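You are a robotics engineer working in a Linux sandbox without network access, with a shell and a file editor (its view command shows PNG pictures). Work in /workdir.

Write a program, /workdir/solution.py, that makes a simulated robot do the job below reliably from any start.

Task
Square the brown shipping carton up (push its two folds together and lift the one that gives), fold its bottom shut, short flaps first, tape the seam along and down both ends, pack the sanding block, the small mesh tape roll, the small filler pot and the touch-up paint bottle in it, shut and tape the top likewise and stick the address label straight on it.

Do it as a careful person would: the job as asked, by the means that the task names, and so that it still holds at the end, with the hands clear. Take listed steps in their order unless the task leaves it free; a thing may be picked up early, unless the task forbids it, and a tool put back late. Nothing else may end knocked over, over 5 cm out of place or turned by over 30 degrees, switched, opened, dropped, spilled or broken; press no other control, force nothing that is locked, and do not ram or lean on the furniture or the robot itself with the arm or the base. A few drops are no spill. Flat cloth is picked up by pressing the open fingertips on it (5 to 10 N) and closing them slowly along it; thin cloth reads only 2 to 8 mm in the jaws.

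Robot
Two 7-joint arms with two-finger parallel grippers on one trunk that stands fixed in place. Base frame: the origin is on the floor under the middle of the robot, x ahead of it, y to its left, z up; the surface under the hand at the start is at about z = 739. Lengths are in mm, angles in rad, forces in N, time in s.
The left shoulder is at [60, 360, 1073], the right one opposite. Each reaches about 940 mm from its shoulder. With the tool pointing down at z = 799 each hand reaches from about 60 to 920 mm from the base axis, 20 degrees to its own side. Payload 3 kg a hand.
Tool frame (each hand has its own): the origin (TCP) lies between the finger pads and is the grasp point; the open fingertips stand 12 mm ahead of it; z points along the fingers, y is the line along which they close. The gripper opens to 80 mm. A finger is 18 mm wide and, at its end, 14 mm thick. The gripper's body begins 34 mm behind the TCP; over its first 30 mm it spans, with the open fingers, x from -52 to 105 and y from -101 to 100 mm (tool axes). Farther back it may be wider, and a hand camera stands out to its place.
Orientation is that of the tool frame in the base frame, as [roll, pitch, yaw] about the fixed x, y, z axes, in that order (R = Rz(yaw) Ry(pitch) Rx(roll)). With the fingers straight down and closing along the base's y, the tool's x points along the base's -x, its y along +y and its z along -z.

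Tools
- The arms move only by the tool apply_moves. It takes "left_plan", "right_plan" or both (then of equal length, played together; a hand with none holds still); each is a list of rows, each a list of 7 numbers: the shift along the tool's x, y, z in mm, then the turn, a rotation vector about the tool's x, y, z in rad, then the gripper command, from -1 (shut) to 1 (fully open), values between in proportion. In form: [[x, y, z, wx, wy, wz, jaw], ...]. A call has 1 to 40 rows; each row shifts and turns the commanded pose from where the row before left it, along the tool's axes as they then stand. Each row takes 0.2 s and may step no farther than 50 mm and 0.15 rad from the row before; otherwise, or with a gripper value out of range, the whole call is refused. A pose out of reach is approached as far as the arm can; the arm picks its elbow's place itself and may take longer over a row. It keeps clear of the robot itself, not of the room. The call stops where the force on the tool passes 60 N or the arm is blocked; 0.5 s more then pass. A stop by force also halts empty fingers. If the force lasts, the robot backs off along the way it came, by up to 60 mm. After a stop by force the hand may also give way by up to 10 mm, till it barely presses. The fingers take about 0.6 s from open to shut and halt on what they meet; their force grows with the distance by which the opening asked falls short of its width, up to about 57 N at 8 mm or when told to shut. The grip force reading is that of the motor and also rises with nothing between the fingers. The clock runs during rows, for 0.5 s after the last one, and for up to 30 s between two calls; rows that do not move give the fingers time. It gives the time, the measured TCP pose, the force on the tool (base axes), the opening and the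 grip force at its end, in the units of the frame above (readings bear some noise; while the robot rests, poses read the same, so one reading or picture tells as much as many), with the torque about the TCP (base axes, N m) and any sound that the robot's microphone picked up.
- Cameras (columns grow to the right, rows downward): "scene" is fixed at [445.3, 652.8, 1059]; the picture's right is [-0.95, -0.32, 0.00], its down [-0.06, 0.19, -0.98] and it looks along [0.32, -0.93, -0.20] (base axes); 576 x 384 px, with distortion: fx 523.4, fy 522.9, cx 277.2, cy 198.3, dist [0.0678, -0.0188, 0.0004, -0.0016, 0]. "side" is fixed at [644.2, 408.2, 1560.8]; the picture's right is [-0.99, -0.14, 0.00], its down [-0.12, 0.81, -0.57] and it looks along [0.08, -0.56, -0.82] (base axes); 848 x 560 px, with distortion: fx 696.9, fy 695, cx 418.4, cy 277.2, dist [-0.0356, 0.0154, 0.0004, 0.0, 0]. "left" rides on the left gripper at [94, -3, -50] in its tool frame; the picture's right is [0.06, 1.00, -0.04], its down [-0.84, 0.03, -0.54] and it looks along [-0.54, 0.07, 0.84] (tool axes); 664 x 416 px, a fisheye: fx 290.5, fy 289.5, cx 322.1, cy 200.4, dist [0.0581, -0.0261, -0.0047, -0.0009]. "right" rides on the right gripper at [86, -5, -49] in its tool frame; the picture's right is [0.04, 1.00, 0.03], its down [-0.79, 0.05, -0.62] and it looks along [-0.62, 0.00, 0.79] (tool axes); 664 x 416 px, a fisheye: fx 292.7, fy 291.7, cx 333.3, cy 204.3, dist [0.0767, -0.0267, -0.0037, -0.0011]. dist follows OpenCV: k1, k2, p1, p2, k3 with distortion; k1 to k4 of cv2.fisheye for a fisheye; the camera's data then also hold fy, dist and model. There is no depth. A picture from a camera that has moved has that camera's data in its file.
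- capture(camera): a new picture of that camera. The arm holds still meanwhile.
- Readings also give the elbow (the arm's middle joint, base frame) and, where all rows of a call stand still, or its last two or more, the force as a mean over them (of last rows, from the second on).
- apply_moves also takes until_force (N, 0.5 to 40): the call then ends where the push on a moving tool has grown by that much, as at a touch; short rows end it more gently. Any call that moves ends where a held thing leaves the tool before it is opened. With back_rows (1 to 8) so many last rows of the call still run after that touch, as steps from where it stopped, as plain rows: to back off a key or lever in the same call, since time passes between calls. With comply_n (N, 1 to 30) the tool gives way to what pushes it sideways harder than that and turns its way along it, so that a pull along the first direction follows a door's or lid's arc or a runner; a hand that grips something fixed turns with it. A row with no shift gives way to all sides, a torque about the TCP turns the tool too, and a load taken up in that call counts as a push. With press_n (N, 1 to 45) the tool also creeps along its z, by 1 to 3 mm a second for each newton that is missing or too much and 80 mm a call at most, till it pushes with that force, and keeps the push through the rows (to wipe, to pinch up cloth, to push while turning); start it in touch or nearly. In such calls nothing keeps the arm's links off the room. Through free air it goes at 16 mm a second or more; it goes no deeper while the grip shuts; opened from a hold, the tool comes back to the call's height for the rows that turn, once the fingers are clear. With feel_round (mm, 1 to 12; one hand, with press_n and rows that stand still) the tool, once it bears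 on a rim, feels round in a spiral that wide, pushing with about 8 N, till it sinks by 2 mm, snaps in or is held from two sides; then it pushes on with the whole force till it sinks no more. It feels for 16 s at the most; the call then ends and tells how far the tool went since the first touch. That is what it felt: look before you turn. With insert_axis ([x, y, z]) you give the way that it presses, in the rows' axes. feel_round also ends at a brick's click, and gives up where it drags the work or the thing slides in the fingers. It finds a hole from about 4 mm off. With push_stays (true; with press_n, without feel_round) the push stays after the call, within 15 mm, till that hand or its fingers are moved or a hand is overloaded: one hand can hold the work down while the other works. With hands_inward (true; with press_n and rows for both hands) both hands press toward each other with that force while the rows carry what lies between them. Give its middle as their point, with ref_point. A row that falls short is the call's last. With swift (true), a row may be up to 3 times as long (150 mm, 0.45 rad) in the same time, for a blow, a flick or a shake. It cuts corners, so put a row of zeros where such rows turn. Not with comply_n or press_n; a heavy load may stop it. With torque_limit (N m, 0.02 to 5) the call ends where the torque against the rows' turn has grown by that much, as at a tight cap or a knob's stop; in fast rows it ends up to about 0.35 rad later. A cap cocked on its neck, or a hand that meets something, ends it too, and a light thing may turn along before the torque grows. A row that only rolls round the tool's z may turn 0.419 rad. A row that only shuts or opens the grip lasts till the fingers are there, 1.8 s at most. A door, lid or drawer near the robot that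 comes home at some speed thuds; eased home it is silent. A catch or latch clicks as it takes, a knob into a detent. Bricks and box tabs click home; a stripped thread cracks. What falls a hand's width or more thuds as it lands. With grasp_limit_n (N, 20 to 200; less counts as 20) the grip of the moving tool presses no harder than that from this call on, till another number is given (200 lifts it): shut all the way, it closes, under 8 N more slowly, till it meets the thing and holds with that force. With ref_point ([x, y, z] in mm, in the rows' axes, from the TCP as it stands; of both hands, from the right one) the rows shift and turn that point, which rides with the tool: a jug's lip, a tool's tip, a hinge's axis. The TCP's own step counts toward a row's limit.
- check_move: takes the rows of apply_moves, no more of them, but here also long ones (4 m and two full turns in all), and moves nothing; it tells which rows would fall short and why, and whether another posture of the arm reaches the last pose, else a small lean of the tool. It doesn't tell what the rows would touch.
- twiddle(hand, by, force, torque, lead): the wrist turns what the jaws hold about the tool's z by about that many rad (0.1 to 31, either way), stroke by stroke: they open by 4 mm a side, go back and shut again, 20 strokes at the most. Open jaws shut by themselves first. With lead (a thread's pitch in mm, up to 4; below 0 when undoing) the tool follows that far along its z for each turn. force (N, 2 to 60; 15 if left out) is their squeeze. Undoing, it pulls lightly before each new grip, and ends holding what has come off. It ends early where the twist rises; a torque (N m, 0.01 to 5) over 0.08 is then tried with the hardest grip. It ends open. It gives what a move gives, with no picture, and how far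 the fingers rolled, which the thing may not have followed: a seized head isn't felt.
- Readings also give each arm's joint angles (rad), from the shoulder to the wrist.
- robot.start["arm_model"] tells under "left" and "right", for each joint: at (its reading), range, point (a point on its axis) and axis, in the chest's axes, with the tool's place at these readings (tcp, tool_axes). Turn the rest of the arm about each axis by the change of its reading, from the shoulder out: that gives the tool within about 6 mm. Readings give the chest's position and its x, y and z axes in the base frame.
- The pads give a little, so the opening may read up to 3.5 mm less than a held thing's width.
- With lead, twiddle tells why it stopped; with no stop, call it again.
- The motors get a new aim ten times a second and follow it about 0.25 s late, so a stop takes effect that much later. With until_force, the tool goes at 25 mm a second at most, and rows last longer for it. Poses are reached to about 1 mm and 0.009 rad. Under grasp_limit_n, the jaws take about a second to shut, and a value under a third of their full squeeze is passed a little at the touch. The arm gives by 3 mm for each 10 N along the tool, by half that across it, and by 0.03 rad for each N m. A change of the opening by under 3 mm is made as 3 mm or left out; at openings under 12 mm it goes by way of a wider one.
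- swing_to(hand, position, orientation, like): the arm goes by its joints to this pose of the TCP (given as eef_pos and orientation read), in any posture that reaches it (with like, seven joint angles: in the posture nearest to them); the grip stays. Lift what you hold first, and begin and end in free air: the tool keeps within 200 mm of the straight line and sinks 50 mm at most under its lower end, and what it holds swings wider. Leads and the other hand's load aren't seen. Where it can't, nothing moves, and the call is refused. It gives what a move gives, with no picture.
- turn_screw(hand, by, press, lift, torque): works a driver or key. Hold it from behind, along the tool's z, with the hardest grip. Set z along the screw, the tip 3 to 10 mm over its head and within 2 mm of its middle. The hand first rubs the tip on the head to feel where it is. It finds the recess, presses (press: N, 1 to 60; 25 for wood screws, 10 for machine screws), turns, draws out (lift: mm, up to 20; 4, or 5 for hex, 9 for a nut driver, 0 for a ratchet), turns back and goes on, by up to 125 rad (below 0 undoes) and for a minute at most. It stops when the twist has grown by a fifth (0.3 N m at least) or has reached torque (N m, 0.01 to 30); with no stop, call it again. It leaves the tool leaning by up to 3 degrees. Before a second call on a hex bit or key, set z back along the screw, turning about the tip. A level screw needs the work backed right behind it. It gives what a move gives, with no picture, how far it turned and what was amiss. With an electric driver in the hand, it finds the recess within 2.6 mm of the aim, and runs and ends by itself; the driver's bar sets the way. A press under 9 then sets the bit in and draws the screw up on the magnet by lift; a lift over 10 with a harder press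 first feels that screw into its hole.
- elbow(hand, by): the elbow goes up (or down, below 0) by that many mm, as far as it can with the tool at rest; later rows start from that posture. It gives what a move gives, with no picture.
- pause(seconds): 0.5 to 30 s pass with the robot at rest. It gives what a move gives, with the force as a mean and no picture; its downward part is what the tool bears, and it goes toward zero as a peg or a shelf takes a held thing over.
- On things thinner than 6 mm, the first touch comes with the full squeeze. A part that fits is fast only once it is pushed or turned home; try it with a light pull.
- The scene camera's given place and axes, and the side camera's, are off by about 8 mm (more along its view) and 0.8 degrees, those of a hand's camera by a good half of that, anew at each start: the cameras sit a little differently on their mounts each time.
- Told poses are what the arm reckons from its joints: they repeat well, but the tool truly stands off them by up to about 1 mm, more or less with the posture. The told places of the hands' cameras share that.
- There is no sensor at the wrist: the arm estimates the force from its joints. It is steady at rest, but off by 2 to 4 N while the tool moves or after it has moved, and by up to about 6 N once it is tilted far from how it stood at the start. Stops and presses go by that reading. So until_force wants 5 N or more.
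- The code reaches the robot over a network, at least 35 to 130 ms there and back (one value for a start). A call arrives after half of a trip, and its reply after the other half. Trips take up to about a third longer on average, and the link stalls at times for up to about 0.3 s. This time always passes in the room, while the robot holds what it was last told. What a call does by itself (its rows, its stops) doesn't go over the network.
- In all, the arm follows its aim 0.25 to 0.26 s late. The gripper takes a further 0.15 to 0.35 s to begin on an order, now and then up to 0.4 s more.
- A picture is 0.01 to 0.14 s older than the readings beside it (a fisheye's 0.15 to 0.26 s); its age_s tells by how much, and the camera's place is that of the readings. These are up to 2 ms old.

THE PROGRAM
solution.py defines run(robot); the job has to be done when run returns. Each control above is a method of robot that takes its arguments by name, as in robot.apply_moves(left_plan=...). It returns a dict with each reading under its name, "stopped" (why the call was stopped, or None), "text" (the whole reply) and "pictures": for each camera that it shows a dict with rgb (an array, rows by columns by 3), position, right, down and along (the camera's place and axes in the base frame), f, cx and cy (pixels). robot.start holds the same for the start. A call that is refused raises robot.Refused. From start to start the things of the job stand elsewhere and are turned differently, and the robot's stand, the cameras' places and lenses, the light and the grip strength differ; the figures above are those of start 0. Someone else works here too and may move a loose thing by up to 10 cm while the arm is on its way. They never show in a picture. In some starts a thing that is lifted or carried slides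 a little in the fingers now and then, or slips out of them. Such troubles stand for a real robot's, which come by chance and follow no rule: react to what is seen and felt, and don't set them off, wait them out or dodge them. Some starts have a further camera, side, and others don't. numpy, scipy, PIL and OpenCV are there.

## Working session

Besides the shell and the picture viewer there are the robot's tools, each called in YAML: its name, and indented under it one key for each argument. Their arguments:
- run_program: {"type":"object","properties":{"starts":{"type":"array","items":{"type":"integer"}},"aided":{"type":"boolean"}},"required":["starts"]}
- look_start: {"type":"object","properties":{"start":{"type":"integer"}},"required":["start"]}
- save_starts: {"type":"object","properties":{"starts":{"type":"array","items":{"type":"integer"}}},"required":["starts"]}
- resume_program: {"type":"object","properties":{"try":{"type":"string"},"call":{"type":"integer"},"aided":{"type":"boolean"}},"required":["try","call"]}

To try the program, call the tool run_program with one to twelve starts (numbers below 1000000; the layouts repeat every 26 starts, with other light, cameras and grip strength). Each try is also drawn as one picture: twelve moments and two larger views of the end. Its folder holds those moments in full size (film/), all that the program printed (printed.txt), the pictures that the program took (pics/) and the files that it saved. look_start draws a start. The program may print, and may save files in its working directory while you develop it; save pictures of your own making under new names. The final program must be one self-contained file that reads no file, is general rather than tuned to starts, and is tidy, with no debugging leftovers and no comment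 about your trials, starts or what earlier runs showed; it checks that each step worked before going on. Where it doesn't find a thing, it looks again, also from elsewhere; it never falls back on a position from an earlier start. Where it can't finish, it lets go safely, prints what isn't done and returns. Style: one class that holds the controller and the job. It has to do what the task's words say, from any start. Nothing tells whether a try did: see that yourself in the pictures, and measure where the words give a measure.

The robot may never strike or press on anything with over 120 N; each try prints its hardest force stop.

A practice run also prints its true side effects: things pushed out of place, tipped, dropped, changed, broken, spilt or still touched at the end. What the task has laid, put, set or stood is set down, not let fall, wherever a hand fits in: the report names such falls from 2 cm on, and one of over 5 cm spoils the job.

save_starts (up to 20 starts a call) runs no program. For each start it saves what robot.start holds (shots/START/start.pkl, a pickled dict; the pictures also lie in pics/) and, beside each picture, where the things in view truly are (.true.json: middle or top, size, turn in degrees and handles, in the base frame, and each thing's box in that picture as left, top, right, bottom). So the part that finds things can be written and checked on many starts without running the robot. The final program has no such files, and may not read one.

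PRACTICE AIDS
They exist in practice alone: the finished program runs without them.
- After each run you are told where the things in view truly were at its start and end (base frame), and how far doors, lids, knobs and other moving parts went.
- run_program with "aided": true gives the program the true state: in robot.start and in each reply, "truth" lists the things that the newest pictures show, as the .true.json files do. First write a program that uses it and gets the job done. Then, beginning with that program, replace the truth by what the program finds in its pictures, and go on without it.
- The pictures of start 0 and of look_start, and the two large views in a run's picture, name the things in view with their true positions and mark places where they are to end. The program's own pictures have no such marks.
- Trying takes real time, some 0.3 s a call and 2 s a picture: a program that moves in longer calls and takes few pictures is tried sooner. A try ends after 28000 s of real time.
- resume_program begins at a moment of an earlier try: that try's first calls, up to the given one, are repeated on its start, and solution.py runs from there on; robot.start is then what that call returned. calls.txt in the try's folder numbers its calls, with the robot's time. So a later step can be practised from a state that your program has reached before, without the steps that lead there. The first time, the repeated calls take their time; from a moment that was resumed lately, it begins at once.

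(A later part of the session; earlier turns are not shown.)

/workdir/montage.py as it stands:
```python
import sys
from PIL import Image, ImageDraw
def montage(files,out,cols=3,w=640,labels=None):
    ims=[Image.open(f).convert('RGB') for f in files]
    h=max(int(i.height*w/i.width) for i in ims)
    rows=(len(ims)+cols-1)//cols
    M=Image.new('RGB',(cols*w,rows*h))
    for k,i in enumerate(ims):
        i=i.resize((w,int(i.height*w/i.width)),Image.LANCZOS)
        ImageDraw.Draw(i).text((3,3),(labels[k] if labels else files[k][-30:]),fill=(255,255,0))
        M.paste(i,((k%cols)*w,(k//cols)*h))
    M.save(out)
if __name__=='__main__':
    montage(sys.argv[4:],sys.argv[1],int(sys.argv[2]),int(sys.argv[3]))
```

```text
truly, at the end (base frame, mm): brown shipping carton middle [643.0, 31.0, 798.0], turned -11.0 degrees; sanding block middle [632.0, -19.0, 821.0], turned 169.0 degrees; brown shipping carton inside top [626.0, -54.0, 753.0], turned -11.0 degrees; small mesh tape roll middle [563.0, -79.0, 775.0], turned 125.0 degrees; small filler pot middle [634.0, -20.0, 777.0], turned 41.0 degrees; touch-up paint bottle middle [647.0, -91.0, 782.0], turned 140.0 degrees; address label middle [620.0, -99.0, 850.0], turned -101.0 degrees; brown shipping carton back top flap middle [624.0, -98.0, 848.0], turned to 90.2 degrees (shut 90.0, open 0.0); brown shipping carton left top flap middle [552.0, -38.0, 845.0], turned to 90.0 degrees (shut 90.0, open 0.0); brown shipping carton front top flap middle [634.0, -12.0, 848.0], turned to 90.2 degrees (shut 90.0, open 0.0); brown shipping carton back wall middle [615.0, -141.0, 798.0], turned to 92.3 degrees (shut 90.0, open 0.0); brown shipping carton left wall middle [509.0, -31.0, 798.0], turned to 87.7 degrees (shut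 90.0, open 0.0); brown shipping carton left bottom flap middle [552.0, -38.0, 751.0], turned to 89.7 degrees (shut 90.0, open 0.0); brown shipping carton back bottom flap middle [624.0, -98.0, 747.0], turned to 90.0 degrees (shut 90.0, open 0.0); brown shipping carton front bottom flap middle [634.0, -12.0, 747.0], turned to 90.0 degrees (shut 90.0, open 0.0); touch-up goods board middle [794.0, 286.0, 751.0], turned 109.0 degrees
truly, parts that move: brown shipping carton back wall turns from 90 (shut) to 0 (open) degrees: 178 at the start, 89.8 to 178 on the way, 92.3 at the end; brown shipping carton back bottom flap turns from 90 (shut) to 0 (open) degrees: 0 at the start, -0.1 to 90.3 on the way, 90 at the end; brown shipping carton right bottom flap turns from 90 (shut) to 0 (open) degrees: -0 at the start, -0 to 92.4 on the way, 89.7 at the end; brown shipping carton back top flap turns from 90 (shut) to 0 (open) degrees: 0 at the start, 0 to 90.3 on the way, 90.2 at the end; brown shipping carton front bottom flap turns from 90 (shut) to 0 (open) degrees: 0 at the start, -9.7 to 90.3 on the way, 90 at the end; brown shipping carton left bottom flap turns from 90 (shut) to 0 (open) degrees: 0 at the start, 0 to 94.9 on the way, 89.7 at the end; brown shipping carton left wall turns from 90 (shut) to 0 (open) degrees: 2 at the start, 2 to 90.2 on the way, 87.7 at the end; brown shipping carton front top flap turns from 90 (shut) to 0 (open) degrees: 0 at the start, -0.5 to 90.3 on the way, 90.2 at the end
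The label sits 3 mm from the middle of the flap, turned by 0.3 degrees.
The carton is packed, taped and labelled.

start 13004: the program ran to its end; ended at 705 s after 545 calls; force stops 0; side effects: none; picture: runs/086_start13004/film.png
truly, at the start (base frame, mm): brown shipping carton middle [688.0, -111.0, 738.0], turned -109.0 degrees; sanding block middle [819.0, 141.0, 756.0], turned 97.0 degrees; brown shipping carton inside top [646.0, -96.0, 824.0], turned -109.0 degrees; small mesh tape roll middle [673.0, 207.0, 766.0], turned -27.0 degrees; small filler pot middle [644.0, 116.0, 769.0], turned -117.0 degrees; touch-up paint bottle middle [807.0, 59.0, 772.0], turned 8.0 degrees; address label middle [914.0, -329.0, 811.0], turned -90.0 degrees; brown shipping carton back bottom flap middle [545.0, -241.0, 748.0], turned to 0.0 degrees (shut 90.0, open 0.0); brown shipping carton right bottom flap middle [537.0, -276.0, 741.0], turned to -0.0 degrees (shut 90.0, open 0.0); touch-up goods board middle [760.0, 131.0, 742.0], turned 73.0 degrees; brown shipping carton back wall middle [633.0, -271.0, 748.0], turned to 178.0 degrees (shut 90.0, open 0.0); brown shipping carton right wall middle [622.0, -305.0, 741.0], turned to 2.0 degrees (shut 90.0, open 0.0); brown shipping carton front bottom flap middle [600.0, -80.0, 738.0], turned to 0.0 degrees (shut 90.0, open 0.0); brown shipping carton left bottom flap middle [615.0, -48.0, 745.0], turned to 0.0 degrees (shut 90.0, open 0.0); brown shipping carton left wall middle [700.0, -77.0, 745.0], turned to 2.0 degrees (shut 90.0, open 0.0); brown shipping carton back top flap middle [722.0, -302.0, 748.0], turned to 0.0 degrees (shut 90.0, open 0.0)
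truly, at the end (base frame, mm): brown shipping carton middle [665.0, -33.0, 788.0], turned -11.0 degrees; sanding block middle [656.0, -84.0, 807.0], turned 169.0 degrees; brown shipping carton inside top [648.0, -118.0, 744.0], turned -11.0 degrees; small mesh tape roll middle [585.0, -140.0, 767.0], turned -68.0 degrees; small filler pot middle [655.0, -86.0, 766.0], turned 23.0 degrees; touch-up paint bottle middle [670.0, -155.0, 771.0], turned -31.0 degrees; address label middle [645.0, -161.0, 841.0], turned -101.0 degrees; brown shipping carton back top flap middle [646.0, -162.0, 839.0], turned to 90.2 degrees (shut 90.0, open 0.0); brown shipping carton left top flap middle [575.0, -102.0, 835.0], turned to 90.0 degrees (shut 90.0, open 0.0); brown shipping carton front top flap middle [657.0, -75.0, 839.0], turned to 90.2 degrees (shut 90.0, open 0.0); brown shipping carton right top flap middle [729.0, -135.0, 835.0], turned to 90.0 degrees (shut 90.0, open 0.0); brown shipping carton back wall middle [638.0, -204.0, 788.0], turned to 92.2 degrees (shut 90.0, open 0.0); brown shipping carton left wall middle [532.0, -95.0, 788.0], turned to 87.8 degrees (shut 90.0, open 0.0); brown shipping carton left bottom flap middle [575.0, -102.0, 741.0], turned to 89.7 degrees (shut 90.0, open 0.0); brown shipping carton back bottom flap middle [646.0, -162.0, 738.0], turned to 90.0 degrees (shut 90.0, open 0.0); brown shipping carton right wall middle [771.0, -142.0, 788.0], turned to 87.8 degrees (shut 90.0, open 0.0)
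truly, parts that move: brown shipping carton back bottom flap turns from 90 (shut) to 0 (open) degrees: 0 at the start, 0 to 90.3 on the way, 90 at the end; brown shipping carton right bottom flap turns from 90 (shut) to 0 (open) degrees: -0 at the start, -0 to 92.4 on the way, 89.7 at the end; brown shipping carton back wall turns from 90 (shut) to 0 (open) degrees: 178 at the start, 88.9 to 178 on the way, 92.2 at the end; brown shipping carton right wall turns from 90 (shut) to 0 (open) degrees: 2 at the start, 2 to 91.1 on the way, 87.8 at the end; brown shipping carton front bottom flap turns from 90 (shut) to 0 (open) degrees: 0 at the start, -4.2 to 90.3 on the way, 90 at the end; brown shipping carton left bottom flap turns from 90 (shut) to 0 (open) degrees: 0 at the start, 0 to 96.5 on the way, 89.7 at the end; brown shipping carton left wall turns from 90 (shut) to 0 (open) degrees: 2 at the start, 2 to 91.1 on the way, 87.8 at the end; brown shipping carton back top flap turns from 90 (shut) to 0 (open) degrees: 0 at the start, 0 to 90.3 on the way, 90.2 at the end
The label sits 2 mm from the middle of the flap, turned by 0.3 degrees.
The carton is packed, taped and labelled.

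start 15605: the program ran to its end; ended at 693 s after 545 calls; force stops 0; side effects: none; picture: runs/086_start15605/film.png
truly, at the start (base frame, mm): brown shipping carton middle [705.0, -74.0, 735.0], turned -106.0 degrees; sanding block middle [775.0, 177.0, 751.0], turned 25.0 degrees; brown shipping carton inside top [662.0, -61.0, 822.0], turned -106.0 degrees; small mesh tape roll middle [689.0, 154.0, 762.0], turned 74.0 degrees; small filler pot middle [708.0, 302.0, 765.0], turned 78.0 degrees; touch-up paint bottle middle [796.0, 313.0, 769.0], turned 76.0 degrees; address label middle [890.0, -291.0, 808.0], turned -89.0 degrees; brown shipping carton back bottom flap middle [567.0, -210.0, 745.0], turned to 0.0 degrees (shut 90.0, open 0.0); brown shipping carton right bottom flap middle [561.0, -245.0, 738.0], turned to -0.0 degrees (shut 90.0, open 0.0); brown shipping carton back wall middle [657.0, -237.0, 745.0], turned to 178.0 degrees (shut 90.0, open 0.0); brown shipping carton back top flap middle [747.0, -263.0, 745.0], turned to 0.0 degrees (shut 90.0, open 0.0); brown shipping carton right top flap middle [734.0, -296.0, 738.0], turned to -0.0 degrees (shut 90.0, open 0.0); touch-up goods board middle [742.0, 237.0, 739.0], turned 4.0 degrees; red tape gun middle [712.0, -463.0, 762.0], turned -32.0 degrees; brown shipping carton front bottom flap middle [615.0, -47.0, 735.0], turned to 0.0 degrees (shut 90.0, open 0.0); brown shipping carton left bottom flap middle [629.0, -15.0, 742.0], turned to 0.0 degrees (shut 90.0, open 0.0)
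truly, at the end (base frame, mm): brown shipping carton middle [666.0, -33.0, 786.0], turned -12.0 degrees; sanding block middle [655.0, -84.0, 805.0], turned 168.0 degrees; brown shipping carton inside top [648.0, -118.0, 741.0], turned -12.0 degrees; small mesh tape roll middle [588.0, -138.0, 763.0], turned 33.0 degrees; small filler pot middle [657.0, -85.0, 763.0], turned -142.0 degrees; touch-up paint bottle middle [669.0, -154.0, 770.0], turned 36.0 degrees; address label middle [642.0, -162.0, 838.0], turned -102.0 degrees; brown shipping carton back top flap middle [645.0, -162.0, 836.0], turned to 90.2 degrees (shut 90.0, open 0.0); brown shipping carton left top flap middle [574.0, -101.0, 832.0], turned to 90.0 degrees (shut 90.0, open 0.0); brown shipping carton front top flap middle [657.0, -76.0, 836.0], turned to 90.2 degrees (shut 90.0, open 0.0); brown shipping carton right top flap middle [728.0, -137.0, 832.0], turned to 90.0 degrees (shut 90.0, open 0.0); brown shipping carton back wall middle [636.0, -205.0, 786.0], turned to 92.3 degrees (shut 90.0, open 0.0); brown shipping carton left wall middle [532.0, -94.0, 786.0], turned to 87.7 degrees (shut 90.0, open 0.0); brown shipping carton left bottom flap middle [574.0, -101.0, 739.0], turned to 89.7 degrees (shut 90.0, open 0.0); brown shipping carton back bottom flap middle [645.0, -162.0, 735.0], turned to 90.0 degrees (shut 90.0, open 0.0); brown shipping carton right wall middle [770.0, -144.0, 786.0], turned to 87.7 degrees (shut 90.0, open 0.0)
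truly, parts that move: brown shipping carton back bottom flap turns from 90 (shut) to 0 (open) degrees: 0 at the start, -0.2 to 90.3 on the way, 90 at the end; brown shipping carton right bottom flap turns from 90 (shut) to 0 (open) degrees: -0 at the start, -0 to 92.8 on the way, 89.7 at the end; brown shipping carton back wall turns from 90 (shut) to 0 (open) degrees: 178 at the start, 88.7 to 178 on the way, 92.3 at the end; brown shipping carton back top flap turns from 90 (shut) to 0 (open) degrees: 0 at the start, -0.2 to 90.3 on the way, 90.2 at the end; brown shipping carton right top flap turns from 90 (shut) to 0 (open) degrees: -0 at the start, -0 to 91.1 on the way, 90 at the end; brown shipping carton front bottom flap turns from 90 (shut) to 0 (open) degrees: 0 at the start, -4.1 to 90.4 on the way, 90 at the end; brown shipping carton left bottom flap turns from 90 (shut) to 0 (open) degrees: 0 at the start, 0 to 96.9 on the way, 89.7 at the end; brown shipping carton right wall turns from 90 (shut) to 0 (open) degrees: 2 at the start, 2 to 91.3 on the way, 87.7 at the end
The label sits 2 mm from the middle of the flap, turned by 0.0 degrees.
The carton is packed, taped and labelled.

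start 18206: the program ran to its end; ended at 658 s after 570 calls; force stops 0; side effects: none; picture: runs/086_start18206/film.png
truly, at the start (base frame, mm): brown shipping carton middle [676.0, -104.0, 739.0], turned -101.0 degrees; sanding block middle [842.0, 218.0, 756.0], turned 83.0 degrees; brown shipping carton inside top [632.0, -95.0, 826.0], turned -101.0 degrees; small mesh tape roll middle [678.0, 199.0, 768.0], turned -121.0 degrees; small filler pot middle [697.0, 124.0, 771.0], turned 7.0 degrees; touch-up paint bottle middle [853.0, 130.0, 772.0], turned 34.0 degrees; address label middle [888.0, -326.0, 812.0], turned -108.0 degrees; brown shipping carton back bottom flap middle [552.0, -253.0, 749.0], turned to 0.0 degrees (shut 90.0, open 0.0); brown shipping carton right bottom flap middle [550.0, -288.0, 742.0], turned to -0.0 degrees (shut 90.0, open 0.0); brown shipping carton back wall middle [644.0, -271.0, 749.0], turned to 178.0 degrees (shut 90.0, open 0.0); touch-up goods board middle [777.0, 174.0, 743.0], turned 101.0 degrees; brown shipping carton front bottom flap middle [584.0, -86.0, 739.0], turned to 0.0 degrees (shut 90.0, open 0.0); brown shipping carton back top flap middle [737.0, -288.0, 749.0], turned to 0.0 degrees (shut 90.0, open 0.0); brown shipping carton left bottom flap middle [594.0, -52.0, 746.0], turned to 0.0 degrees (shut 90.0, open 0.0); brown shipping carton left wall middle [683.0, -69.0, 746.0], turned to 2.0 degrees (shut 90.0, open 0.0); brown shipping carton front top flap middle [768.0, -121.0, 739.0], turned to 0.0 degrees (shut 90.0, open 0.0)
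truly, at the end (base frame, mm): brown shipping carton middle [658.0, -33.0, 790.0], turned -12.0 degrees; sanding block middle [647.0, -84.0, 811.0], turned 168.0 degrees; brown shipping carton inside top [639.0, -118.0, 745.0], turned -12.0 degrees; small mesh tape roll middle [585.0, -141.0, 769.0], turned -163.0 degrees; small filler pot middle [648.0, -85.0, 769.0], turned 146.0 degrees; touch-up paint bottle middle [664.0, -155.0, 772.0], turned -22.0 degrees; address label middle [635.0, -162.0, 842.0], turned -103.0 degrees; brown shipping carton back top flap middle [636.0, -162.0, 840.0], turned to 90.2 degrees (shut 90.0, open 0.0); brown shipping carton left top flap middle [566.0, -101.0, 836.0], turned to 90.0 degrees (shut 90.0, open 0.0); brown shipping carton front top flap middle [649.0, -76.0, 840.0], turned to 90.2 degrees (shut 90.0, open 0.0); brown shipping carton back wall middle [627.0, -204.0, 790.0], turned to 92.3 degrees (shut 90.0, open 0.0); brown shipping carton left wall middle [524.0, -93.0, 790.0], turned to 87.7 degrees (shut 90.0, open 0.0); brown shipping carton left bottom flap middle [566.0, -101.0, 743.0], turned to 89.7 degrees (shut 90.0, open 0.0); brown shipping carton back bottom flap middle [636.0, -162.0, 739.0], turned to 90.0 degrees (shut 90.0, open 0.0); brown shipping carton right wall middle [762.0, -145.0, 790.0], turned to 87.7 degrees (shut 90.0, open 0.0); brown shipping carton front bottom flap middle [649.0, -76.0, 739.0], turned to 90.0 degrees (shut 90.0, open 0.0)
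truly, parts that move: brown shipping carton back bottom flap turns from 90 (shut) to 0 (open) degrees: 0 at the start, -0.5 to 90.3 on the way, 90 at the end; brown shipping carton right bottom flap turns from 90 (shut) to 0 (open) degrees: -0 at the start, -0 to 92.4 on the way, 89.7 at the end; brown shipping carton back wall turns from 90 (shut) to 0 (open) degrees: 178 at the start, 89.9 to 178 on the way, 92.3 at the end; brown shipping carton front bottom flap turns from 90 (shut) to 0 (open) degrees: 0 at the start, -4.1 to 90.3 on the way, 90 at the end; brown shipping carton back top flap turns from 90 (shut) to 0 (open) degrees: 0 at the start, 0 to 90.3 on the way, 90.2 at the end; brown shipping carton left bottom flap turns from 90 (shut) to 0 (open) degrees: 0 at the start, 0 to 95.8 on the way, 89.7 at the end; brown shipping carton left wall turns from 90 (shut) to 0 (open) degrees: 2 at the start, 2 to 90.1 on the way, 87.7 at the end; brown shipping carton front top flap turns from 90 (shut) to 0 (open) degrees: 0 at the start, -0.5 to 90.3 on the way, 90.2 at the end
The label sits 1 mm from the middle of the flap, turned by 0.3 degrees.
The carton is packed, taped and labelled.

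start 20807: the program ran to its end; ended at 458 s after 394 calls; force stops 0; side effects: none; picture: runs/086_start20807/film.png
truly, at the start (base frame, mm): brown shipping carton middle [716.0, -37.0, 740.0], turned -80.0 degrees; sanding block middle [647.0, 234.0, 759.0], turned 127.0 degrees; brown shipping carton inside top [672.0, -44.0, 827.0], turned -80.0 degrees; small mesh tape roll middle [752.0, 323.0, 768.0], turned -20.0 degrees; small filler pot middle [765.0, 240.0, 773.0], turned 167.0 degrees; touch-up paint bottle middle [612.0, 323.0, 774.0], turned 98.0 degrees; address label middle [955.0, -223.0, 814.0], turned -77.0 degrees; brown shipping carton back bottom flap middle [652.0, -220.0, 750.0], turned to 0.0 degrees (shut 90.0, open 0.0); brown shipping carton right bottom flap middle [662.0, -254.0, 743.0], turned to -0.0 degrees (shut 90.0, open 0.0); brown shipping carton front bottom flap middle [623.0, -53.0, 740.0], turned to 0.0 degrees (shut 90.0, open 0.0); brown shipping carton left bottom flap middle [621.0, -17.0, 747.0], turned to 0.0 degrees (shut 90.0, open 0.0); brown shipping carton back wall middle [745.0, -204.0, 750.0], turned to 178.0 degrees (shut 90.0, open 0.0); brown shipping carton left wall middle [710.0, -2.0, 747.0], turned to 2.0 degrees (shut 90.0, open 0.0); touch-up goods board middle [690.0, 279.0, 745.0], turned -84.0 degrees; brown shipping carton back top flap middle [837.0, -188.0, 750.0], turned to 0.0 degrees (shut 90.0, open 0.0); red tape gun middle [797.0, -442.0, 768.0], turned 61.0 degrees
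truly, at the end (base frame, mm): brown shipping carton middle [663.0, -33.0, 791.0], turned -11.0 degrees; sanding block middle [647.0, 234.0, 759.0], turned 127.0 degrees; brown shipping carton inside top [646.0, -118.0, 746.0], turned -11.0 degrees; small mesh tape roll middle [601.0, -142.0, 769.0], turned -58.0 degrees; small filler pot middle [765.0, 240.0, 773.0], turned 167.0 degrees; touch-up paint bottle middle [762.0, -3.0, 763.0], turned 76.0 degrees; address label middle [955.0, -223.0, 814.0], turned -77.0 degrees; brown shipping carton back top flap middle [636.0, -204.0, 885.0], turned to 1.4 degrees (shut 90.0, open 0.0); brown shipping carton left top flap middle [530.0, -96.0, 881.0], turned to 0.2 degrees (shut 90.0, open 0.0); brown shipping carton back wall middle [636.0, -205.0, 791.0], turned to 92.2 degrees (shut 90.0, open 0.0); touch-up goods board middle [690.0, 279.0, 745.0], turned -84.0 degrees; brown shipping carton left wall middle [530.0, -96.0, 791.0], turned to 87.8 degrees (shut 90.0, open 0.0); brown shipping carton right top flap middle [769.0, -142.0, 881.0], turned to 0.5 degrees (shut 90.0, open 0.0); brown shipping carton back bottom flap middle [644.0, -162.0, 741.0], turned to 90.2 degrees (shut 90.0, open 0.0); orange crew t-shirt middle [753.0, 624.0, 782.0], its own corners (two of the hem, then the upper outer ends) [[660.0, 608.0, 742.0], [762.0, 644.0, 740.0], [684.0, 489.0, 751.0], [680.0, 678.0, 740.0]], the middle of its top edge [866.0, 602.0, 743.0], 12% lying open; brown shipping carton front top flap middle [663.0, -33.0, 885.0], turned to -0.3 degrees (shut 90.0, open 0.0)
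truly, parts that move: brown shipping carton back bottom flap turns from 90 (shut) to 0 (open) degrees: 0 at the start, -0.3 to 90.3 on the way, 90.2 at the end; brown shipping carton right bottom flap turns from 90 (shut) to 0 (open) degrees: -0 at the start, -0 to 93.4 on the way, 89.9 at the end; brown shipping carton front bottom flap turns from 90 (shut) to 0 (open) degrees: 0 at the start, -3.9 to 90.3 on the way, 90.2 at the end; brown shipping carton left bottom flap turns from 90 (shut) to 0 (open) degrees: 0 at the start, 0 to 96 on the way, 89.9 at the end; brown shipping carton back wall turns from 90 (shut) to 0 (open) degrees: 178 at the start, 89.4 to 178 on the way, 92.2 at the end; brown shipping carton left wall turns from 90 (shut) to 0 (open) degrees: 2 at the start, 2 to 90.6 on the way, 87.8 at the end; brown shipping carton back top flap turns from 90 (shut) to 0 (open) degrees: 0 at the start, 0 to 5.5 on the way, 1.4 at the end; brown shipping carton left top flap turns from 90 (shut) to 0 (open) degrees: 0 at the start, 0 to 0.2 on the way, 0.2 at the end
Trying again: the roll is not where it was.
Trying again: stopped in row 11 (left hand): the held thing left the tool; the commanded pose is now the measured one.
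Trying again: the bottle was not found.
Trying again: the bottle was not found.
Trying again: the bottle was not found.
Stopped: the bottle was not found. Not done: packing the goods, folding its top, taping its top, sticking the label on

start 23408: the program ran to its end; ended at 698 s after 580 calls; force stops 0; side effects: none; picture: runs/086_start23408/film.png
truly, at the start (base frame, mm): brown shipping carton middle [670.0, -77.0, 737.0], turned -107.0 degrees; sanding block middle [687.0, 216.0, 754.0], turned 61.0 degrees; brown shipping carton inside top [628.0, -63.0, 824.0], turned -107.0 degrees; small mesh tape roll middle [688.0, 297.0, 765.0], turned -178.0 degrees; small filler pot middle [836.0, 300.0, 767.0], turned -134.0 degrees; touch-up paint bottle middle [812.0, 216.0, 775.0], turned 78.0 degrees; address label middle [884.0, -266.0, 810.0], turned -86.0 degrees; brown shipping carton back bottom flap middle [530.0, -211.0, 747.0], turned to 0.0 degrees (shut 90.0, open 0.0); brown shipping carton back wall middle [620.0, -239.0, 747.0], turned to 178.0 degrees (shut 90.0, open 0.0); brown shipping carton right bottom flap middle [524.0, -246.0, 740.0], turned to -0.0 degrees (shut 90.0, open 0.0); brown shipping carton back top flap middle [710.0, -267.0, 747.0], turned to 0.0 degrees (shut 90.0, open 0.0); brown shipping carton front bottom flap middle [581.0, -49.0, 737.0], turned to 0.0 degrees (shut 90.0, open 0.0); brown shipping carton left bottom flap middle [595.0, -17.0, 744.0], turned to 0.0 degrees (shut 90.0, open 0.0); brown shipping carton left wall middle [681.0, -43.0, 744.0], turned to 2.0 degrees (shut 90.0, open 0.0); brown shipping carton front top flap middle [760.0, -104.0, 737.0], turned to 0.0 degrees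 (shut 90.0, open 0.0); brown shipping carton left top flap middle [767.0, -70.0, 744.0], turned to 0.0 degrees (shut 90.0, open 0.0)
truly, at the end (base frame, mm): brown shipping carton middle [662.0, -35.0, 788.0], turned -10.0 degrees; sanding block middle [650.0, -83.0, 802.0], turned 170.0 degrees; brown shipping carton inside top [646.0, -120.0, 743.0], turned -10.0 degrees; small mesh tape roll middle [580.0, -143.0, 766.0], turned 155.0 degrees; small filler pot middle [649.0, -87.0, 764.0], turned 5.0 degrees; touch-up paint bottle middle [663.0, -156.0, 774.0], turned 38.0 degrees; address label middle [637.0, -163.0, 840.0], turned -101.0 degrees; brown shipping carton back top flap middle [640.0, -164.0, 838.0], turned to 90.3 degrees (shut 90.0, open 0.0); brown shipping carton left top flap middle [570.0, -106.0, 834.0], turned to 90.0 degrees (shut 90.0, open 0.0); brown shipping carton front top flap middle [654.0, -77.0, 838.0], turned to 90.2 degrees (shut 90.0, open 0.0); brown shipping carton back wall middle [632.0, -206.0, 788.0], turned to 90.7 degrees (shut 90.0, open 0.0); brown shipping carton left wall middle [527.0, -99.0, 788.0], turned to 89.3 degrees (shut 90.0, open 0.0); brown shipping carton left bottom flap middle [570.0, -106.0, 741.0], turned to 89.7 degrees (shut 90.0, open 0.0); brown shipping carton back bottom flap middle [640.0, -164.0, 737.0], turned to 90.0 degrees (shut 90.0, open 0.0); brown shipping carton front bottom flap middle [654.0, -77.0, 737.0], turned to 90.0 degrees (shut 90.0, open 0.0); brown shipping carton right bottom flap middle [724.0, -135.0, 741.0], turned to 89.7 degrees (shut 90.0, open 0.0)
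truly, parts that move: brown shipping carton back bottom flap turns from 90 (shut) to 0 (open) degrees: 0 at the start, -0.3 to 90.3 on the way, 90 at the end; brown shipping carton back wall turns from 90 (shut) to 0 (open) degrees: 178 at the start, 89.9 to 178 on the way, 90.7 at the end; brown shipping carton right bottom flap turns from 90 (shut) to 0 (open) degrees: -0 at the start, -0 to 93.3 on the way, 89.7 at the end; brown shipping carton back top flap turns from 90 (shut) to 0 (open) degrees: 0 at the start, 0 to 90.3 on the way, 90.3 at the end; brown shipping carton front bottom flap turns from 90 (shut) to 0 (open) degrees: 0 at the start, -4.1 to 90.4 on the way, 90 at the end; brown shipping carton left bottom flap turns from 90 (shut) to 0 (open) degrees: 0 at the start, 0 to 96 on the way, 89.7 at the end; brown shipping carton left wall turns from 90 (shut) to 0 (open) degrees: 2 at the start, 2 to 90.1 on the way, 89.3 at the end; brown shipping carton front top flap turns from 90 (shut) to 0 (open) degrees: 0 at the start, -0.8 to 90.3 on the way, 90.2 at the end
The label sits 5 mm from the middle of the flap, turned by 0.7 degrees.
The carton is packed, taped and labelled.

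start 26009: the program ran to its end; ended at 701 s after 601 calls; force stops 0; side effects: none; picture: runs/086_start26009/film.png
truly, at the start (base frame, mm): brown shipping carton middle [683.0, -114.0, 733.0], turned -114.0 degrees; sanding block middle [761.0, 168.0, 750.0], turned 162.0 degrees; brown shipping carton inside top [642.0, -96.0, 820.0], turned -114.0 degrees; small mesh tape roll middle [798.0, 284.0, 761.0], turned -73.0 degrees; small filler pot middle [718.0, 333.0, 763.0], turned -121.0 degrees; touch-up paint bottle middle [697.0, 201.0, 769.0], turned -43.0 degrees; address label middle [868.0, -306.0, 806.0], turned -107.0 degrees; brown shipping carton back wall middle [615.0, -269.0, 743.0], turned to 178.0 degrees (shut 90.0, open 0.0); brown shipping carton back bottom flap middle [529.0, -232.0, 743.0], turned to 0.0 degrees (shut 90.0, open 0.0); brown shipping carton right wall middle [600.0, -302.0, 736.0], turned to 2.0 degrees (shut 90.0, open 0.0); brown shipping carton right bottom flap middle [518.0, -265.0, 736.0], turned to -0.0 degrees (shut 90.0, open 0.0); brown shipping carton back top flap middle [701.0, -307.0, 743.0], turned to 0.0 degrees (shut 90.0, open 0.0); brown shipping carton right top flap middle [683.0, -338.0, 736.0], turned to -0.0 degrees (shut 90.0, open 0.0); brown shipping carton front bottom flap middle [597.0, -76.0, 733.0], turned to 0.0 degrees (shut 90.0, open 0.0); brown shipping carton left wall middle [697.0, -82.0, 740.0], turned to 2.0 degrees (shut 90.0, open 0.0); brown shipping carton left bottom flap middle [615.0, -45.0, 740.0], turned to 0.0 degrees (shut 90.0, open 0.0)
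truly, at the end (base frame, mm): brown shipping carton middle [662.0, -22.0, 783.0], turned -9.0 degrees; sanding block middle [655.0, -72.0, 800.0], turned -9.0 degrees; brown shipping carton inside top [648.0, -107.0, 739.0], turned -9.0 degrees; small mesh tape roll middle [593.0, -132.0, 763.0], turned -114.0 degrees; small filler pot middle [654.0, -73.0, 761.0], turned 21.0 degrees; touch-up paint bottle middle [673.0, -144.0, 769.0], turned -79.0 degrees; address label middle [646.0, -151.0, 836.0], turned -99.0 degrees; brown shipping carton back top flap middle [647.0, -152.0, 834.0], turned to 90.2 degrees (shut 90.0, open 0.0); brown shipping carton left top flap middle [574.0, -94.0, 830.0], turned to 90.0 degrees (shut 90.0, open 0.0); brown shipping carton front top flap middle [655.0, -64.0, 834.0], turned to 90.2 degrees (shut 90.0, open 0.0); brown shipping carton right top flap middle [729.0, -122.0, 830.0], turned to 90.0 degrees (shut 90.0, open 0.0); brown shipping carton back wall middle [641.0, -194.0, 783.0], turned to 92.3 degrees (shut 90.0, open 0.0); brown shipping carton left wall middle [531.0, -89.0, 783.0], turned to 87.7 degrees (shut 90.0, open 0.0); brown shipping carton left bottom flap middle [574.0, -94.0, 737.0], turned to 89.7 degrees (shut 90.0, open 0.0); brown shipping carton back bottom flap middle [647.0, -152.0, 733.0], turned to 90.0 degrees (shut 90.0, open 0.0); brown shipping carton right wall middle [772.0, -128.0, 783.0], turned to 87.7 degrees (shut 90.0, open 0.0)
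truly, parts that move: brown shipping carton back wall turns from 90 (shut) to 0 (open) degrees: 178 at the start, 90.1 to 178 on the way, 92.3 at the end; brown shipping carton back bottom flap turns from 90 (shut) to 0 (open) degrees: 0 at the start, 0 to 90.3 on the way, 90 at the end; brown shipping carton right wall turns from 90 (shut) to 0 (open) degrees: 2 at the start, 2 to 89.9 on the way, 87.7 at the end; brown shipping carton right bottom flap turns from 90 (shut) to 0 (open) degrees: -0 at the start, -0 to 92.5 on the way, 89.7 at the end; brown shipping carton back top flap turns from 90 (shut) to 0 (open) degrees: 0 at the start, 0 to 90.3 on the way, 90.2 at the end; brown shipping carton right top flap turns from 90 (shut) to 0 (open) degrees: -0 at the start, -5 to 90.7 on the way, 90 at the end; brown shipping carton front bottom flap turns from 90 (shut) to 0 (open) degrees: 0 at the start, -4.1 to 90.3 on the way, 90 at the end; brown shipping carton left wall turns from 90 (shut) to 0 (open) degrees: 2 at the start, 2 to 89.9 on the way, 87.7 at the end
The label sits 1 mm from the middle of the flap, turned by 0.2 degrees.
The carton is packed, taped and labelled.

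start 28610: the program ran to its end; ended at 663 s after 566 calls; force stops 0; side effects: none; picture: runs/086_start28610/film.png
truly, at the start (base frame, mm): brown shipping carton middle [698.0, -13.0, 739.0], turned -99.0 degrees; sanding block middle [876.0, 197.0, 756.0], turned -180.0 degrees; brown shipping carton inside top [654.0, -6.0, 826.0], turned -99.0 degrees; small mesh tape roll middle [777.0, 316.0, 768.0], turned 161.0 degrees; small filler pot middle [857.0, 317.0, 771.0], turned -115.0 degrees; touch-up paint bottle middle [772.0, 220.0, 775.0], turned -41.0 degrees; address label middle [937.0, -215.0, 813.0], turned -90.0 degrees; brown shipping carton back bottom flap middle [577.0, -165.0, 749.0], turned to 0.0 degrees (shut 90.0, open 0.0); brown shipping carton right bottom flap middle [575.0, -201.0, 742.0], turned to -0.0 degrees (shut 90.0, open 0.0); brown shipping carton back wall middle [670.0, -181.0, 749.0], turned to 178.0 degrees (shut 90.0, open 0.0); brown shipping carton right wall middle [664.0, -216.0, 742.0], turned to 2.0 degrees (shut 90.0, open 0.0); brown shipping carton front bottom flap middle [605.0, 2.0, 739.0], turned to 0.0 degrees (shut 90.0, open 0.0); brown shipping carton left bottom flap middle [615.0, 36.0, 746.0], turned to 0.0 degrees (shut 90.0, open 0.0); brown shipping carton back top flap middle [762.0, -196.0, 749.0], turned to 0.0 degrees (shut 90.0, open 0.0); brown shipping carton right top flap middle [753.0, -230.0, 742.0], turned to -0.0 degrees (shut 90.0, open 0.0); brown shipping carton left wall middle [704.0, 21.0, 746.0], turned to 2.0 degrees (shut 90.0, open 0.0)
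truly, at the end (base frame, mm): brown shipping carton middle [641.0, 30.0, 790.0], turned -12.0 degrees; sanding block middle [631.0, -19.0, 812.0], turned -12.0 degrees; brown shipping carton inside top [624.0, -55.0, 745.0], turned -12.0 degrees; small mesh tape roll middle [568.0, -76.0, 769.0], turned 109.0 degrees; small filler pot middle [631.0, -21.0, 768.0], turned 24.0 degrees; touch-up paint bottle middle [647.0, -92.0, 775.0], turned -79.0 degrees; address label middle [618.0, -100.0, 842.0], turned -101.0 degrees; brown shipping carton back top flap middle [620.0, -99.0, 840.0], turned to 90.2 degrees (shut 90.0, open 0.0); brown shipping carton left top flap middle [549.0, -38.0, 837.0], turned to 90.0 degrees (shut 90.0, open 0.0); brown shipping carton front top flap middle [632.0, -12.0, 840.0], turned to 90.2 degrees (shut 90.0, open 0.0); brown shipping carton right top flap middle [703.0, -72.0, 837.0], turned to 90.0 degrees (shut 90.0, open 0.0); brown shipping carton back wall middle [611.0, -141.0, 790.0], turned to 91.8 degrees (shut 90.0, open 0.0); brown shipping carton left wall middle [507.0, -31.0, 790.0], turned to 88.2 degrees (shut 90.0, open 0.0); brown shipping carton left bottom flap middle [549.0, -38.0, 743.0], turned to 89.7 degrees (shut 90.0, open 0.0); brown shipping carton back bottom flap middle [620.0, -99.0, 739.0], turned to 90.0 degrees (shut 90.0, open 0.0); brown shipping carton right wall middle [745.0, -80.0, 790.0], turned to 88.2 degrees (shut 90.0, open 0.0)
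truly, parts that move: brown shipping carton back bottom flap turns from 90 (shut) to 0 (open) degrees: 0 at the start, -0.1 to 90.3 on the way, 90 at the end; brown shipping carton right bottom flap turns from 90 (shut) to 0 (open) degrees: -0 at the start, -0 to 93.2 on the way, 89.7 at the end; brown shipping carton back wall turns from 90 (shut) to 0 (open) degrees: 178 at the start, 89.1 to 178 on the way, 91.8 at the end; brown shipping carton right wall turns from 90 (shut) to 0 (open) degrees: 2 at the start, 2 to 90.9 on the way, 88.2 at the end; brown shipping carton front bottom flap turns from 90 (shut) to 0 (open) degrees: 0 at the start, -4 to 90.3 on the way, 90 at the end; brown shipping carton left bottom flap turns from 90 (shut) to 0 (open) degrees: 0 at the start, 0 to 95.5 on the way, 89.7 at the end; brown shipping carton back top flap turns from 90 (shut) to 0 (open) degrees: 0 at the start, -0.1 to 90.3 on the way, 90.2 at the end; brown shipping carton right top flap turns from 90 (shut) to 0 (open) degrees: -0 at the start, -3.7 to 90.5 on the way, 90 at the end
The label sits 1 mm from the middle of the flap, turned by 0.3 degrees.
The carton is packed, taped and labelled.

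start 31211: the program ran to its end; ended at 805 s after 643 calls; force stops 0; side effects: none; picture: runs/086_start31211/film.png
truly, at the start (base frame, mm): brown shipping carton middle [745.0, -183.0, 748.0], turned -131.0 degrees; sanding block middle [700.0, 80.0, 764.0], turned 71.0 degrees; brown shipping carton inside top [711.0, -154.0, 835.0], turned -131.0 degrees; small mesh tape roll middle [849.0, 84.0, 775.0], turned 29.0 degrees; small filler pot middle [739.0, 138.0, 778.0], turned -75.0 degrees; touch-up paint bottle middle [822.0, 8.0, 785.0], turned 43.0 degrees; address label middle [867.0, -389.0, 821.0], turned -104.0 degrees; brown shipping carton right bottom flap middle [543.0, -279.0, 751.0], turned to -0.0 degrees (shut 90.0, open 0.0); brown shipping carton back bottom flap middle [563.0, -249.0, 758.0], turned to 0.0 degrees (shut 90.0, open 0.0); brown shipping carton back wall middle [633.0, -311.0, 758.0], turned to 178.0 degrees (shut 90.0, open 0.0); brown shipping carton back top flap middle [704.0, -373.0, 758.0], turned to 0.0 degrees (shut 90.0, open 0.0); brown shipping carton front bottom flap middle [674.0, -121.0, 748.0], turned to 0.0 degrees (shut 90.0, open 0.0); red tape gun middle [634.0, -577.0, 775.0], turned -32.0 degrees; touch-up goods board middle [777.0, 78.0, 752.0], turned -122.0 degrees; brown shipping carton left bottom flap middle [700.0, -97.0, 755.0], turned to 0.0 degrees (shut 90.0, open 0.0); brown shipping carton left wall middle [768.0, -156.0, 755.0], turned to 2.0 degrees (shut 90.0, open 0.0)
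truly, at the end (base frame, mm): brown shipping carton middle [652.0, -53.0, 799.0], turned -12.0 degrees; sanding block middle [641.0, -102.0, 821.0], turned 168.0 degrees; brown shipping carton inside top [634.0, -138.0, 754.0], turned -12.0 degrees; small mesh tape roll middle [574.0, -157.0, 776.0], turned -14.0 degrees; small filler pot middle [644.0, -104.0, 776.0], turned 93.0 degrees; touch-up paint bottle middle [652.0, -162.0, 785.0], turned 19.0 degrees; address label middle [630.0, -182.0, 851.0], turned -102.0 degrees; brown shipping carton back top flap middle [631.0, -182.0, 849.0], turned to 90.2 degrees (shut 90.0, open 0.0); brown shipping carton left top flap middle [561.0, -120.0, 845.0], turned to 90.0 degrees (shut 90.0, open 0.0); brown shipping carton front top flap middle [643.0, -95.0, 849.0], turned to 90.2 degrees (shut 90.0, open 0.0); brown shipping carton back wall middle [622.0, -224.0, 799.0], turned to 92.3 degrees (shut 90.0, open 0.0); brown shipping carton left wall middle [518.0, -113.0, 799.0], turned to 87.7 degrees (shut 90.0, open 0.0); brown shipping carton back bottom flap middle [631.0, -182.0, 748.0], turned to 90.0 degrees (shut 90.0, open 0.0); brown shipping carton left bottom flap middle [561.0, -120.0, 752.0], turned to 89.7 degrees (shut 90.0, open 0.0); brown shipping carton right wall middle [756.0, -164.0, 799.0], turned to 87.7 degrees (shut 90.0, open 0.0); brown shipping carton front bottom flap middle [643.0, -95.0, 748.0], turned to 90.0 degrees (shut 90.0, open 0.0)
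truly, parts that move: brown shipping carton right bottom flap turns from 90 (shut) to 0 (open) degrees: -0 at the start, -0 to 93.1 on the way, 89.7 at the end; brown shipping carton back bottom flap turns from 90 (shut) to 0 (open) degrees: 0 at the start, 0 to 90.3 on the way, 90 at the end; brown shipping carton back wall turns from 90 (shut) to 0 (open) degrees: 178 at the start, 89.5 to 178 on the way, 92.3 at the end; brown shipping carton back top flap turns from 90 (shut) to 0 (open) degrees: 0 at the start, -0.2 to 90.3 on the way, 90.2 at the end; brown shipping carton front bottom flap turns from 90 (shut) to 0 (open) degrees: 0 at the start, -3.9 to 90.3 on the way, 90 at the end; brown shipping carton left bottom flap turns from 90 (shut) to 0 (open) degrees: 0 at the start, 0 to 94.7 on the way, 89.7 at the end; brown shipping carton left wall turns from 90 (shut) to 0 (open) degrees: 2 at the start, 2 to 90.5 on the way, 87.7 at the end; brown shipping carton right wall turns from 90 (shut) to 0 (open) degrees: 2 at the start, 2 to 90.5 on the way, 87.7 at the end
Trying again: stopped in row 11 (right hand): the held thing left the tool; the commanded pose is now the measured one.
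Trying again: stopped in row 4 (left hand): the held thing left the tool; the commanded pose is now the measured one.
The label sits 1 mm from the middle of the flap, turned by 0.3 degrees.
The carton is packed, taped and labelled.

start 33812: the program ran to its end; ended at 663 s after 565 calls; force stops 0; side effects: none; picture: runs/086_start33812/film.png
truly, at the start (base frame, mm): brown shipping carton middle [686.0, 55.0, 745.0], turned -87.0 degrees; sanding block middle [857.0, 401.0, 762.0], turned 63.0 degrees; brown shipping carton inside top [642.0, 53.0, 832.0], turned -87.0 degrees; small mesh tape roll middle [887.0, 317.0, 772.0], turned 113.0 degrees; small filler pot middle [729.0, 311.0, 774.0], turned 29.0 degrees; touch-up paint bottle middle [705.0, 420.0, 779.0], turned -174.0 degrees; address label middle [929.0, -190.0, 818.0], turned -92.0 degrees; brown shipping carton back bottom flap middle [601.0, -119.0, 755.0], turned to 0.0 degrees (shut 90.0, open 0.0); brown shipping carton right bottom flap middle [607.0, -154.0, 748.0], turned to -0.0 degrees (shut 90.0, open 0.0); brown shipping carton back wall middle [695.0, -115.0, 755.0], turned to 178.0 degrees (shut 90.0, open 0.0); brown shipping carton right wall middle [697.0, -150.0, 748.0], turned to 2.0 degrees (shut 90.0, open 0.0); brown shipping carton back top flap middle [789.0, -110.0, 755.0], turned to 0.0 degrees (shut 90.0, open 0.0); brown shipping carton right top flap middle [787.0, -145.0, 748.0], turned to -0.0 degrees (shut 90.0, open 0.0); brown shipping carton front bottom flap middle [593.0, 50.0, 745.0], turned to 0.0 degrees (shut 90.0, open 0.0); brown shipping carton left bottom flap middle [595.0, 86.0, 752.0], turned to 0.0 degrees (shut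 90.0, open 0.0); brown shipping carton left wall middle [685.0, 90.0, 752.0], turned to 2.0 degrees (shut 90.0, open 0.0)
truly, at the end (base frame, mm): brown shipping carton middle [643.0, 60.0, 796.0], turned -12.0 degrees; sanding block middle [634.0, 8.0, 808.0], turned 169.0 degrees; brown shipping carton inside top [626.0, -25.0, 751.0], turned -12.0 degrees; small mesh tape roll middle [558.0, -50.0, 773.0], turned 35.0 degrees; small filler pot middle [634.0, 8.0, 771.0], turned 169.0 degrees; touch-up paint bottle middle [647.0, -63.0, 779.0], turned 147.0 degrees; address label middle [621.0, -70.0, 848.0], turned -102.0 degrees; brown shipping carton back top flap middle [623.0, -69.0, 846.0], turned to 90.2 degrees (shut 90.0, open 0.0); brown shipping carton left top flap middle [552.0, -9.0, 842.0], turned to 90.0 degrees (shut 90.0, open 0.0); brown shipping carton front top flap middle [635.0, 18.0, 846.0], turned to 90.2 degrees (shut 90.0, open 0.0); brown shipping carton back wall middle [615.0, -111.0, 796.0], turned to 92.2 degrees (shut 90.0, open 0.0); brown shipping carton left wall middle [510.0, -1.0, 796.0], turned to 87.8 degrees (shut 90.0, open 0.0); brown shipping carton left bottom flap middle [552.0, -9.0, 749.0], turned to 89.7 degrees (shut 90.0, open 0.0); brown shipping carton back bottom flap middle [623.0, -69.0, 745.0], turned to 90.0 degrees (shut 90.0, open 0.0); brown shipping carton right wall middle [748.0, -50.0, 796.0], turned to 87.8 degrees (shut 90.0, open 0.0); brown shipping carton front bottom flap middle [635.0, 18.0, 745.0], turned to 90.0 degrees (shut 90.0, open 0.0)
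truly, parts that move: brown shipping carton back bottom flap turns from 90 (shut) to 0 (open) degrees: 0 at the start, -0.2 to 90.3 on the way, 90 at the end; brown shipping carton right bottom flap turns from 90 (shut) to 0 (open) degrees: -0 at the start, -0 to 92.9 on the way, 89.7 at the end; brown shipping carton back wall turns from 90 (shut) to 0 (open) degrees: 178 at the start, 89.4 to 178 on the way, 92.2 at the end; brown shipping carton right wall turns from 90 (shut) to 0 (open) degrees: 2 at the start, 2 to 90.6 on the way, 87.8 at the end; brown shipping carton back top flap turns from 90 (shut) to 0 (open) degrees: 0 at the start, -0.2 to 90.3 on the way, 90.2 at the end; brown shipping carton right top flap turns from 90 (shut) to 0 (open) degrees: -0 at the start, -0 to 90.6 on the way, 90 at the end; brown shipping carton front bottom flap turns from 90 (shut) to 0 (open) degrees: 0 at the start, -4.1 to 90.3 on the way, 90 at the end; brown shipping carton left bottom flap turns from 90 (shut) to 0 (open) degrees: 0 at the start, 0 to 96.1 on the way, 89.7 at the end
The label sits 1 mm from the middle of the flap, turned by 0.4 degrees.
The carton is packed, taped and labelled.
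```

```bash
cd /workdir; P=runs/086_start20807/pics; ls $P | grep png | tail -16 | tr '\n' ' '; python3 montage.py /tmp/m.png 2 600 $(ls $P/*.png | tail -6)
```

```text
302_left.png 306_left.png 311_left.png 321_right.png 338_left.png 342_left.png 347_left.png 357_right.png 372_left.png 376_left.png 388_left.png 392_left.png 405_left.png 409_left.png 422_left.png 426_left.png 
```

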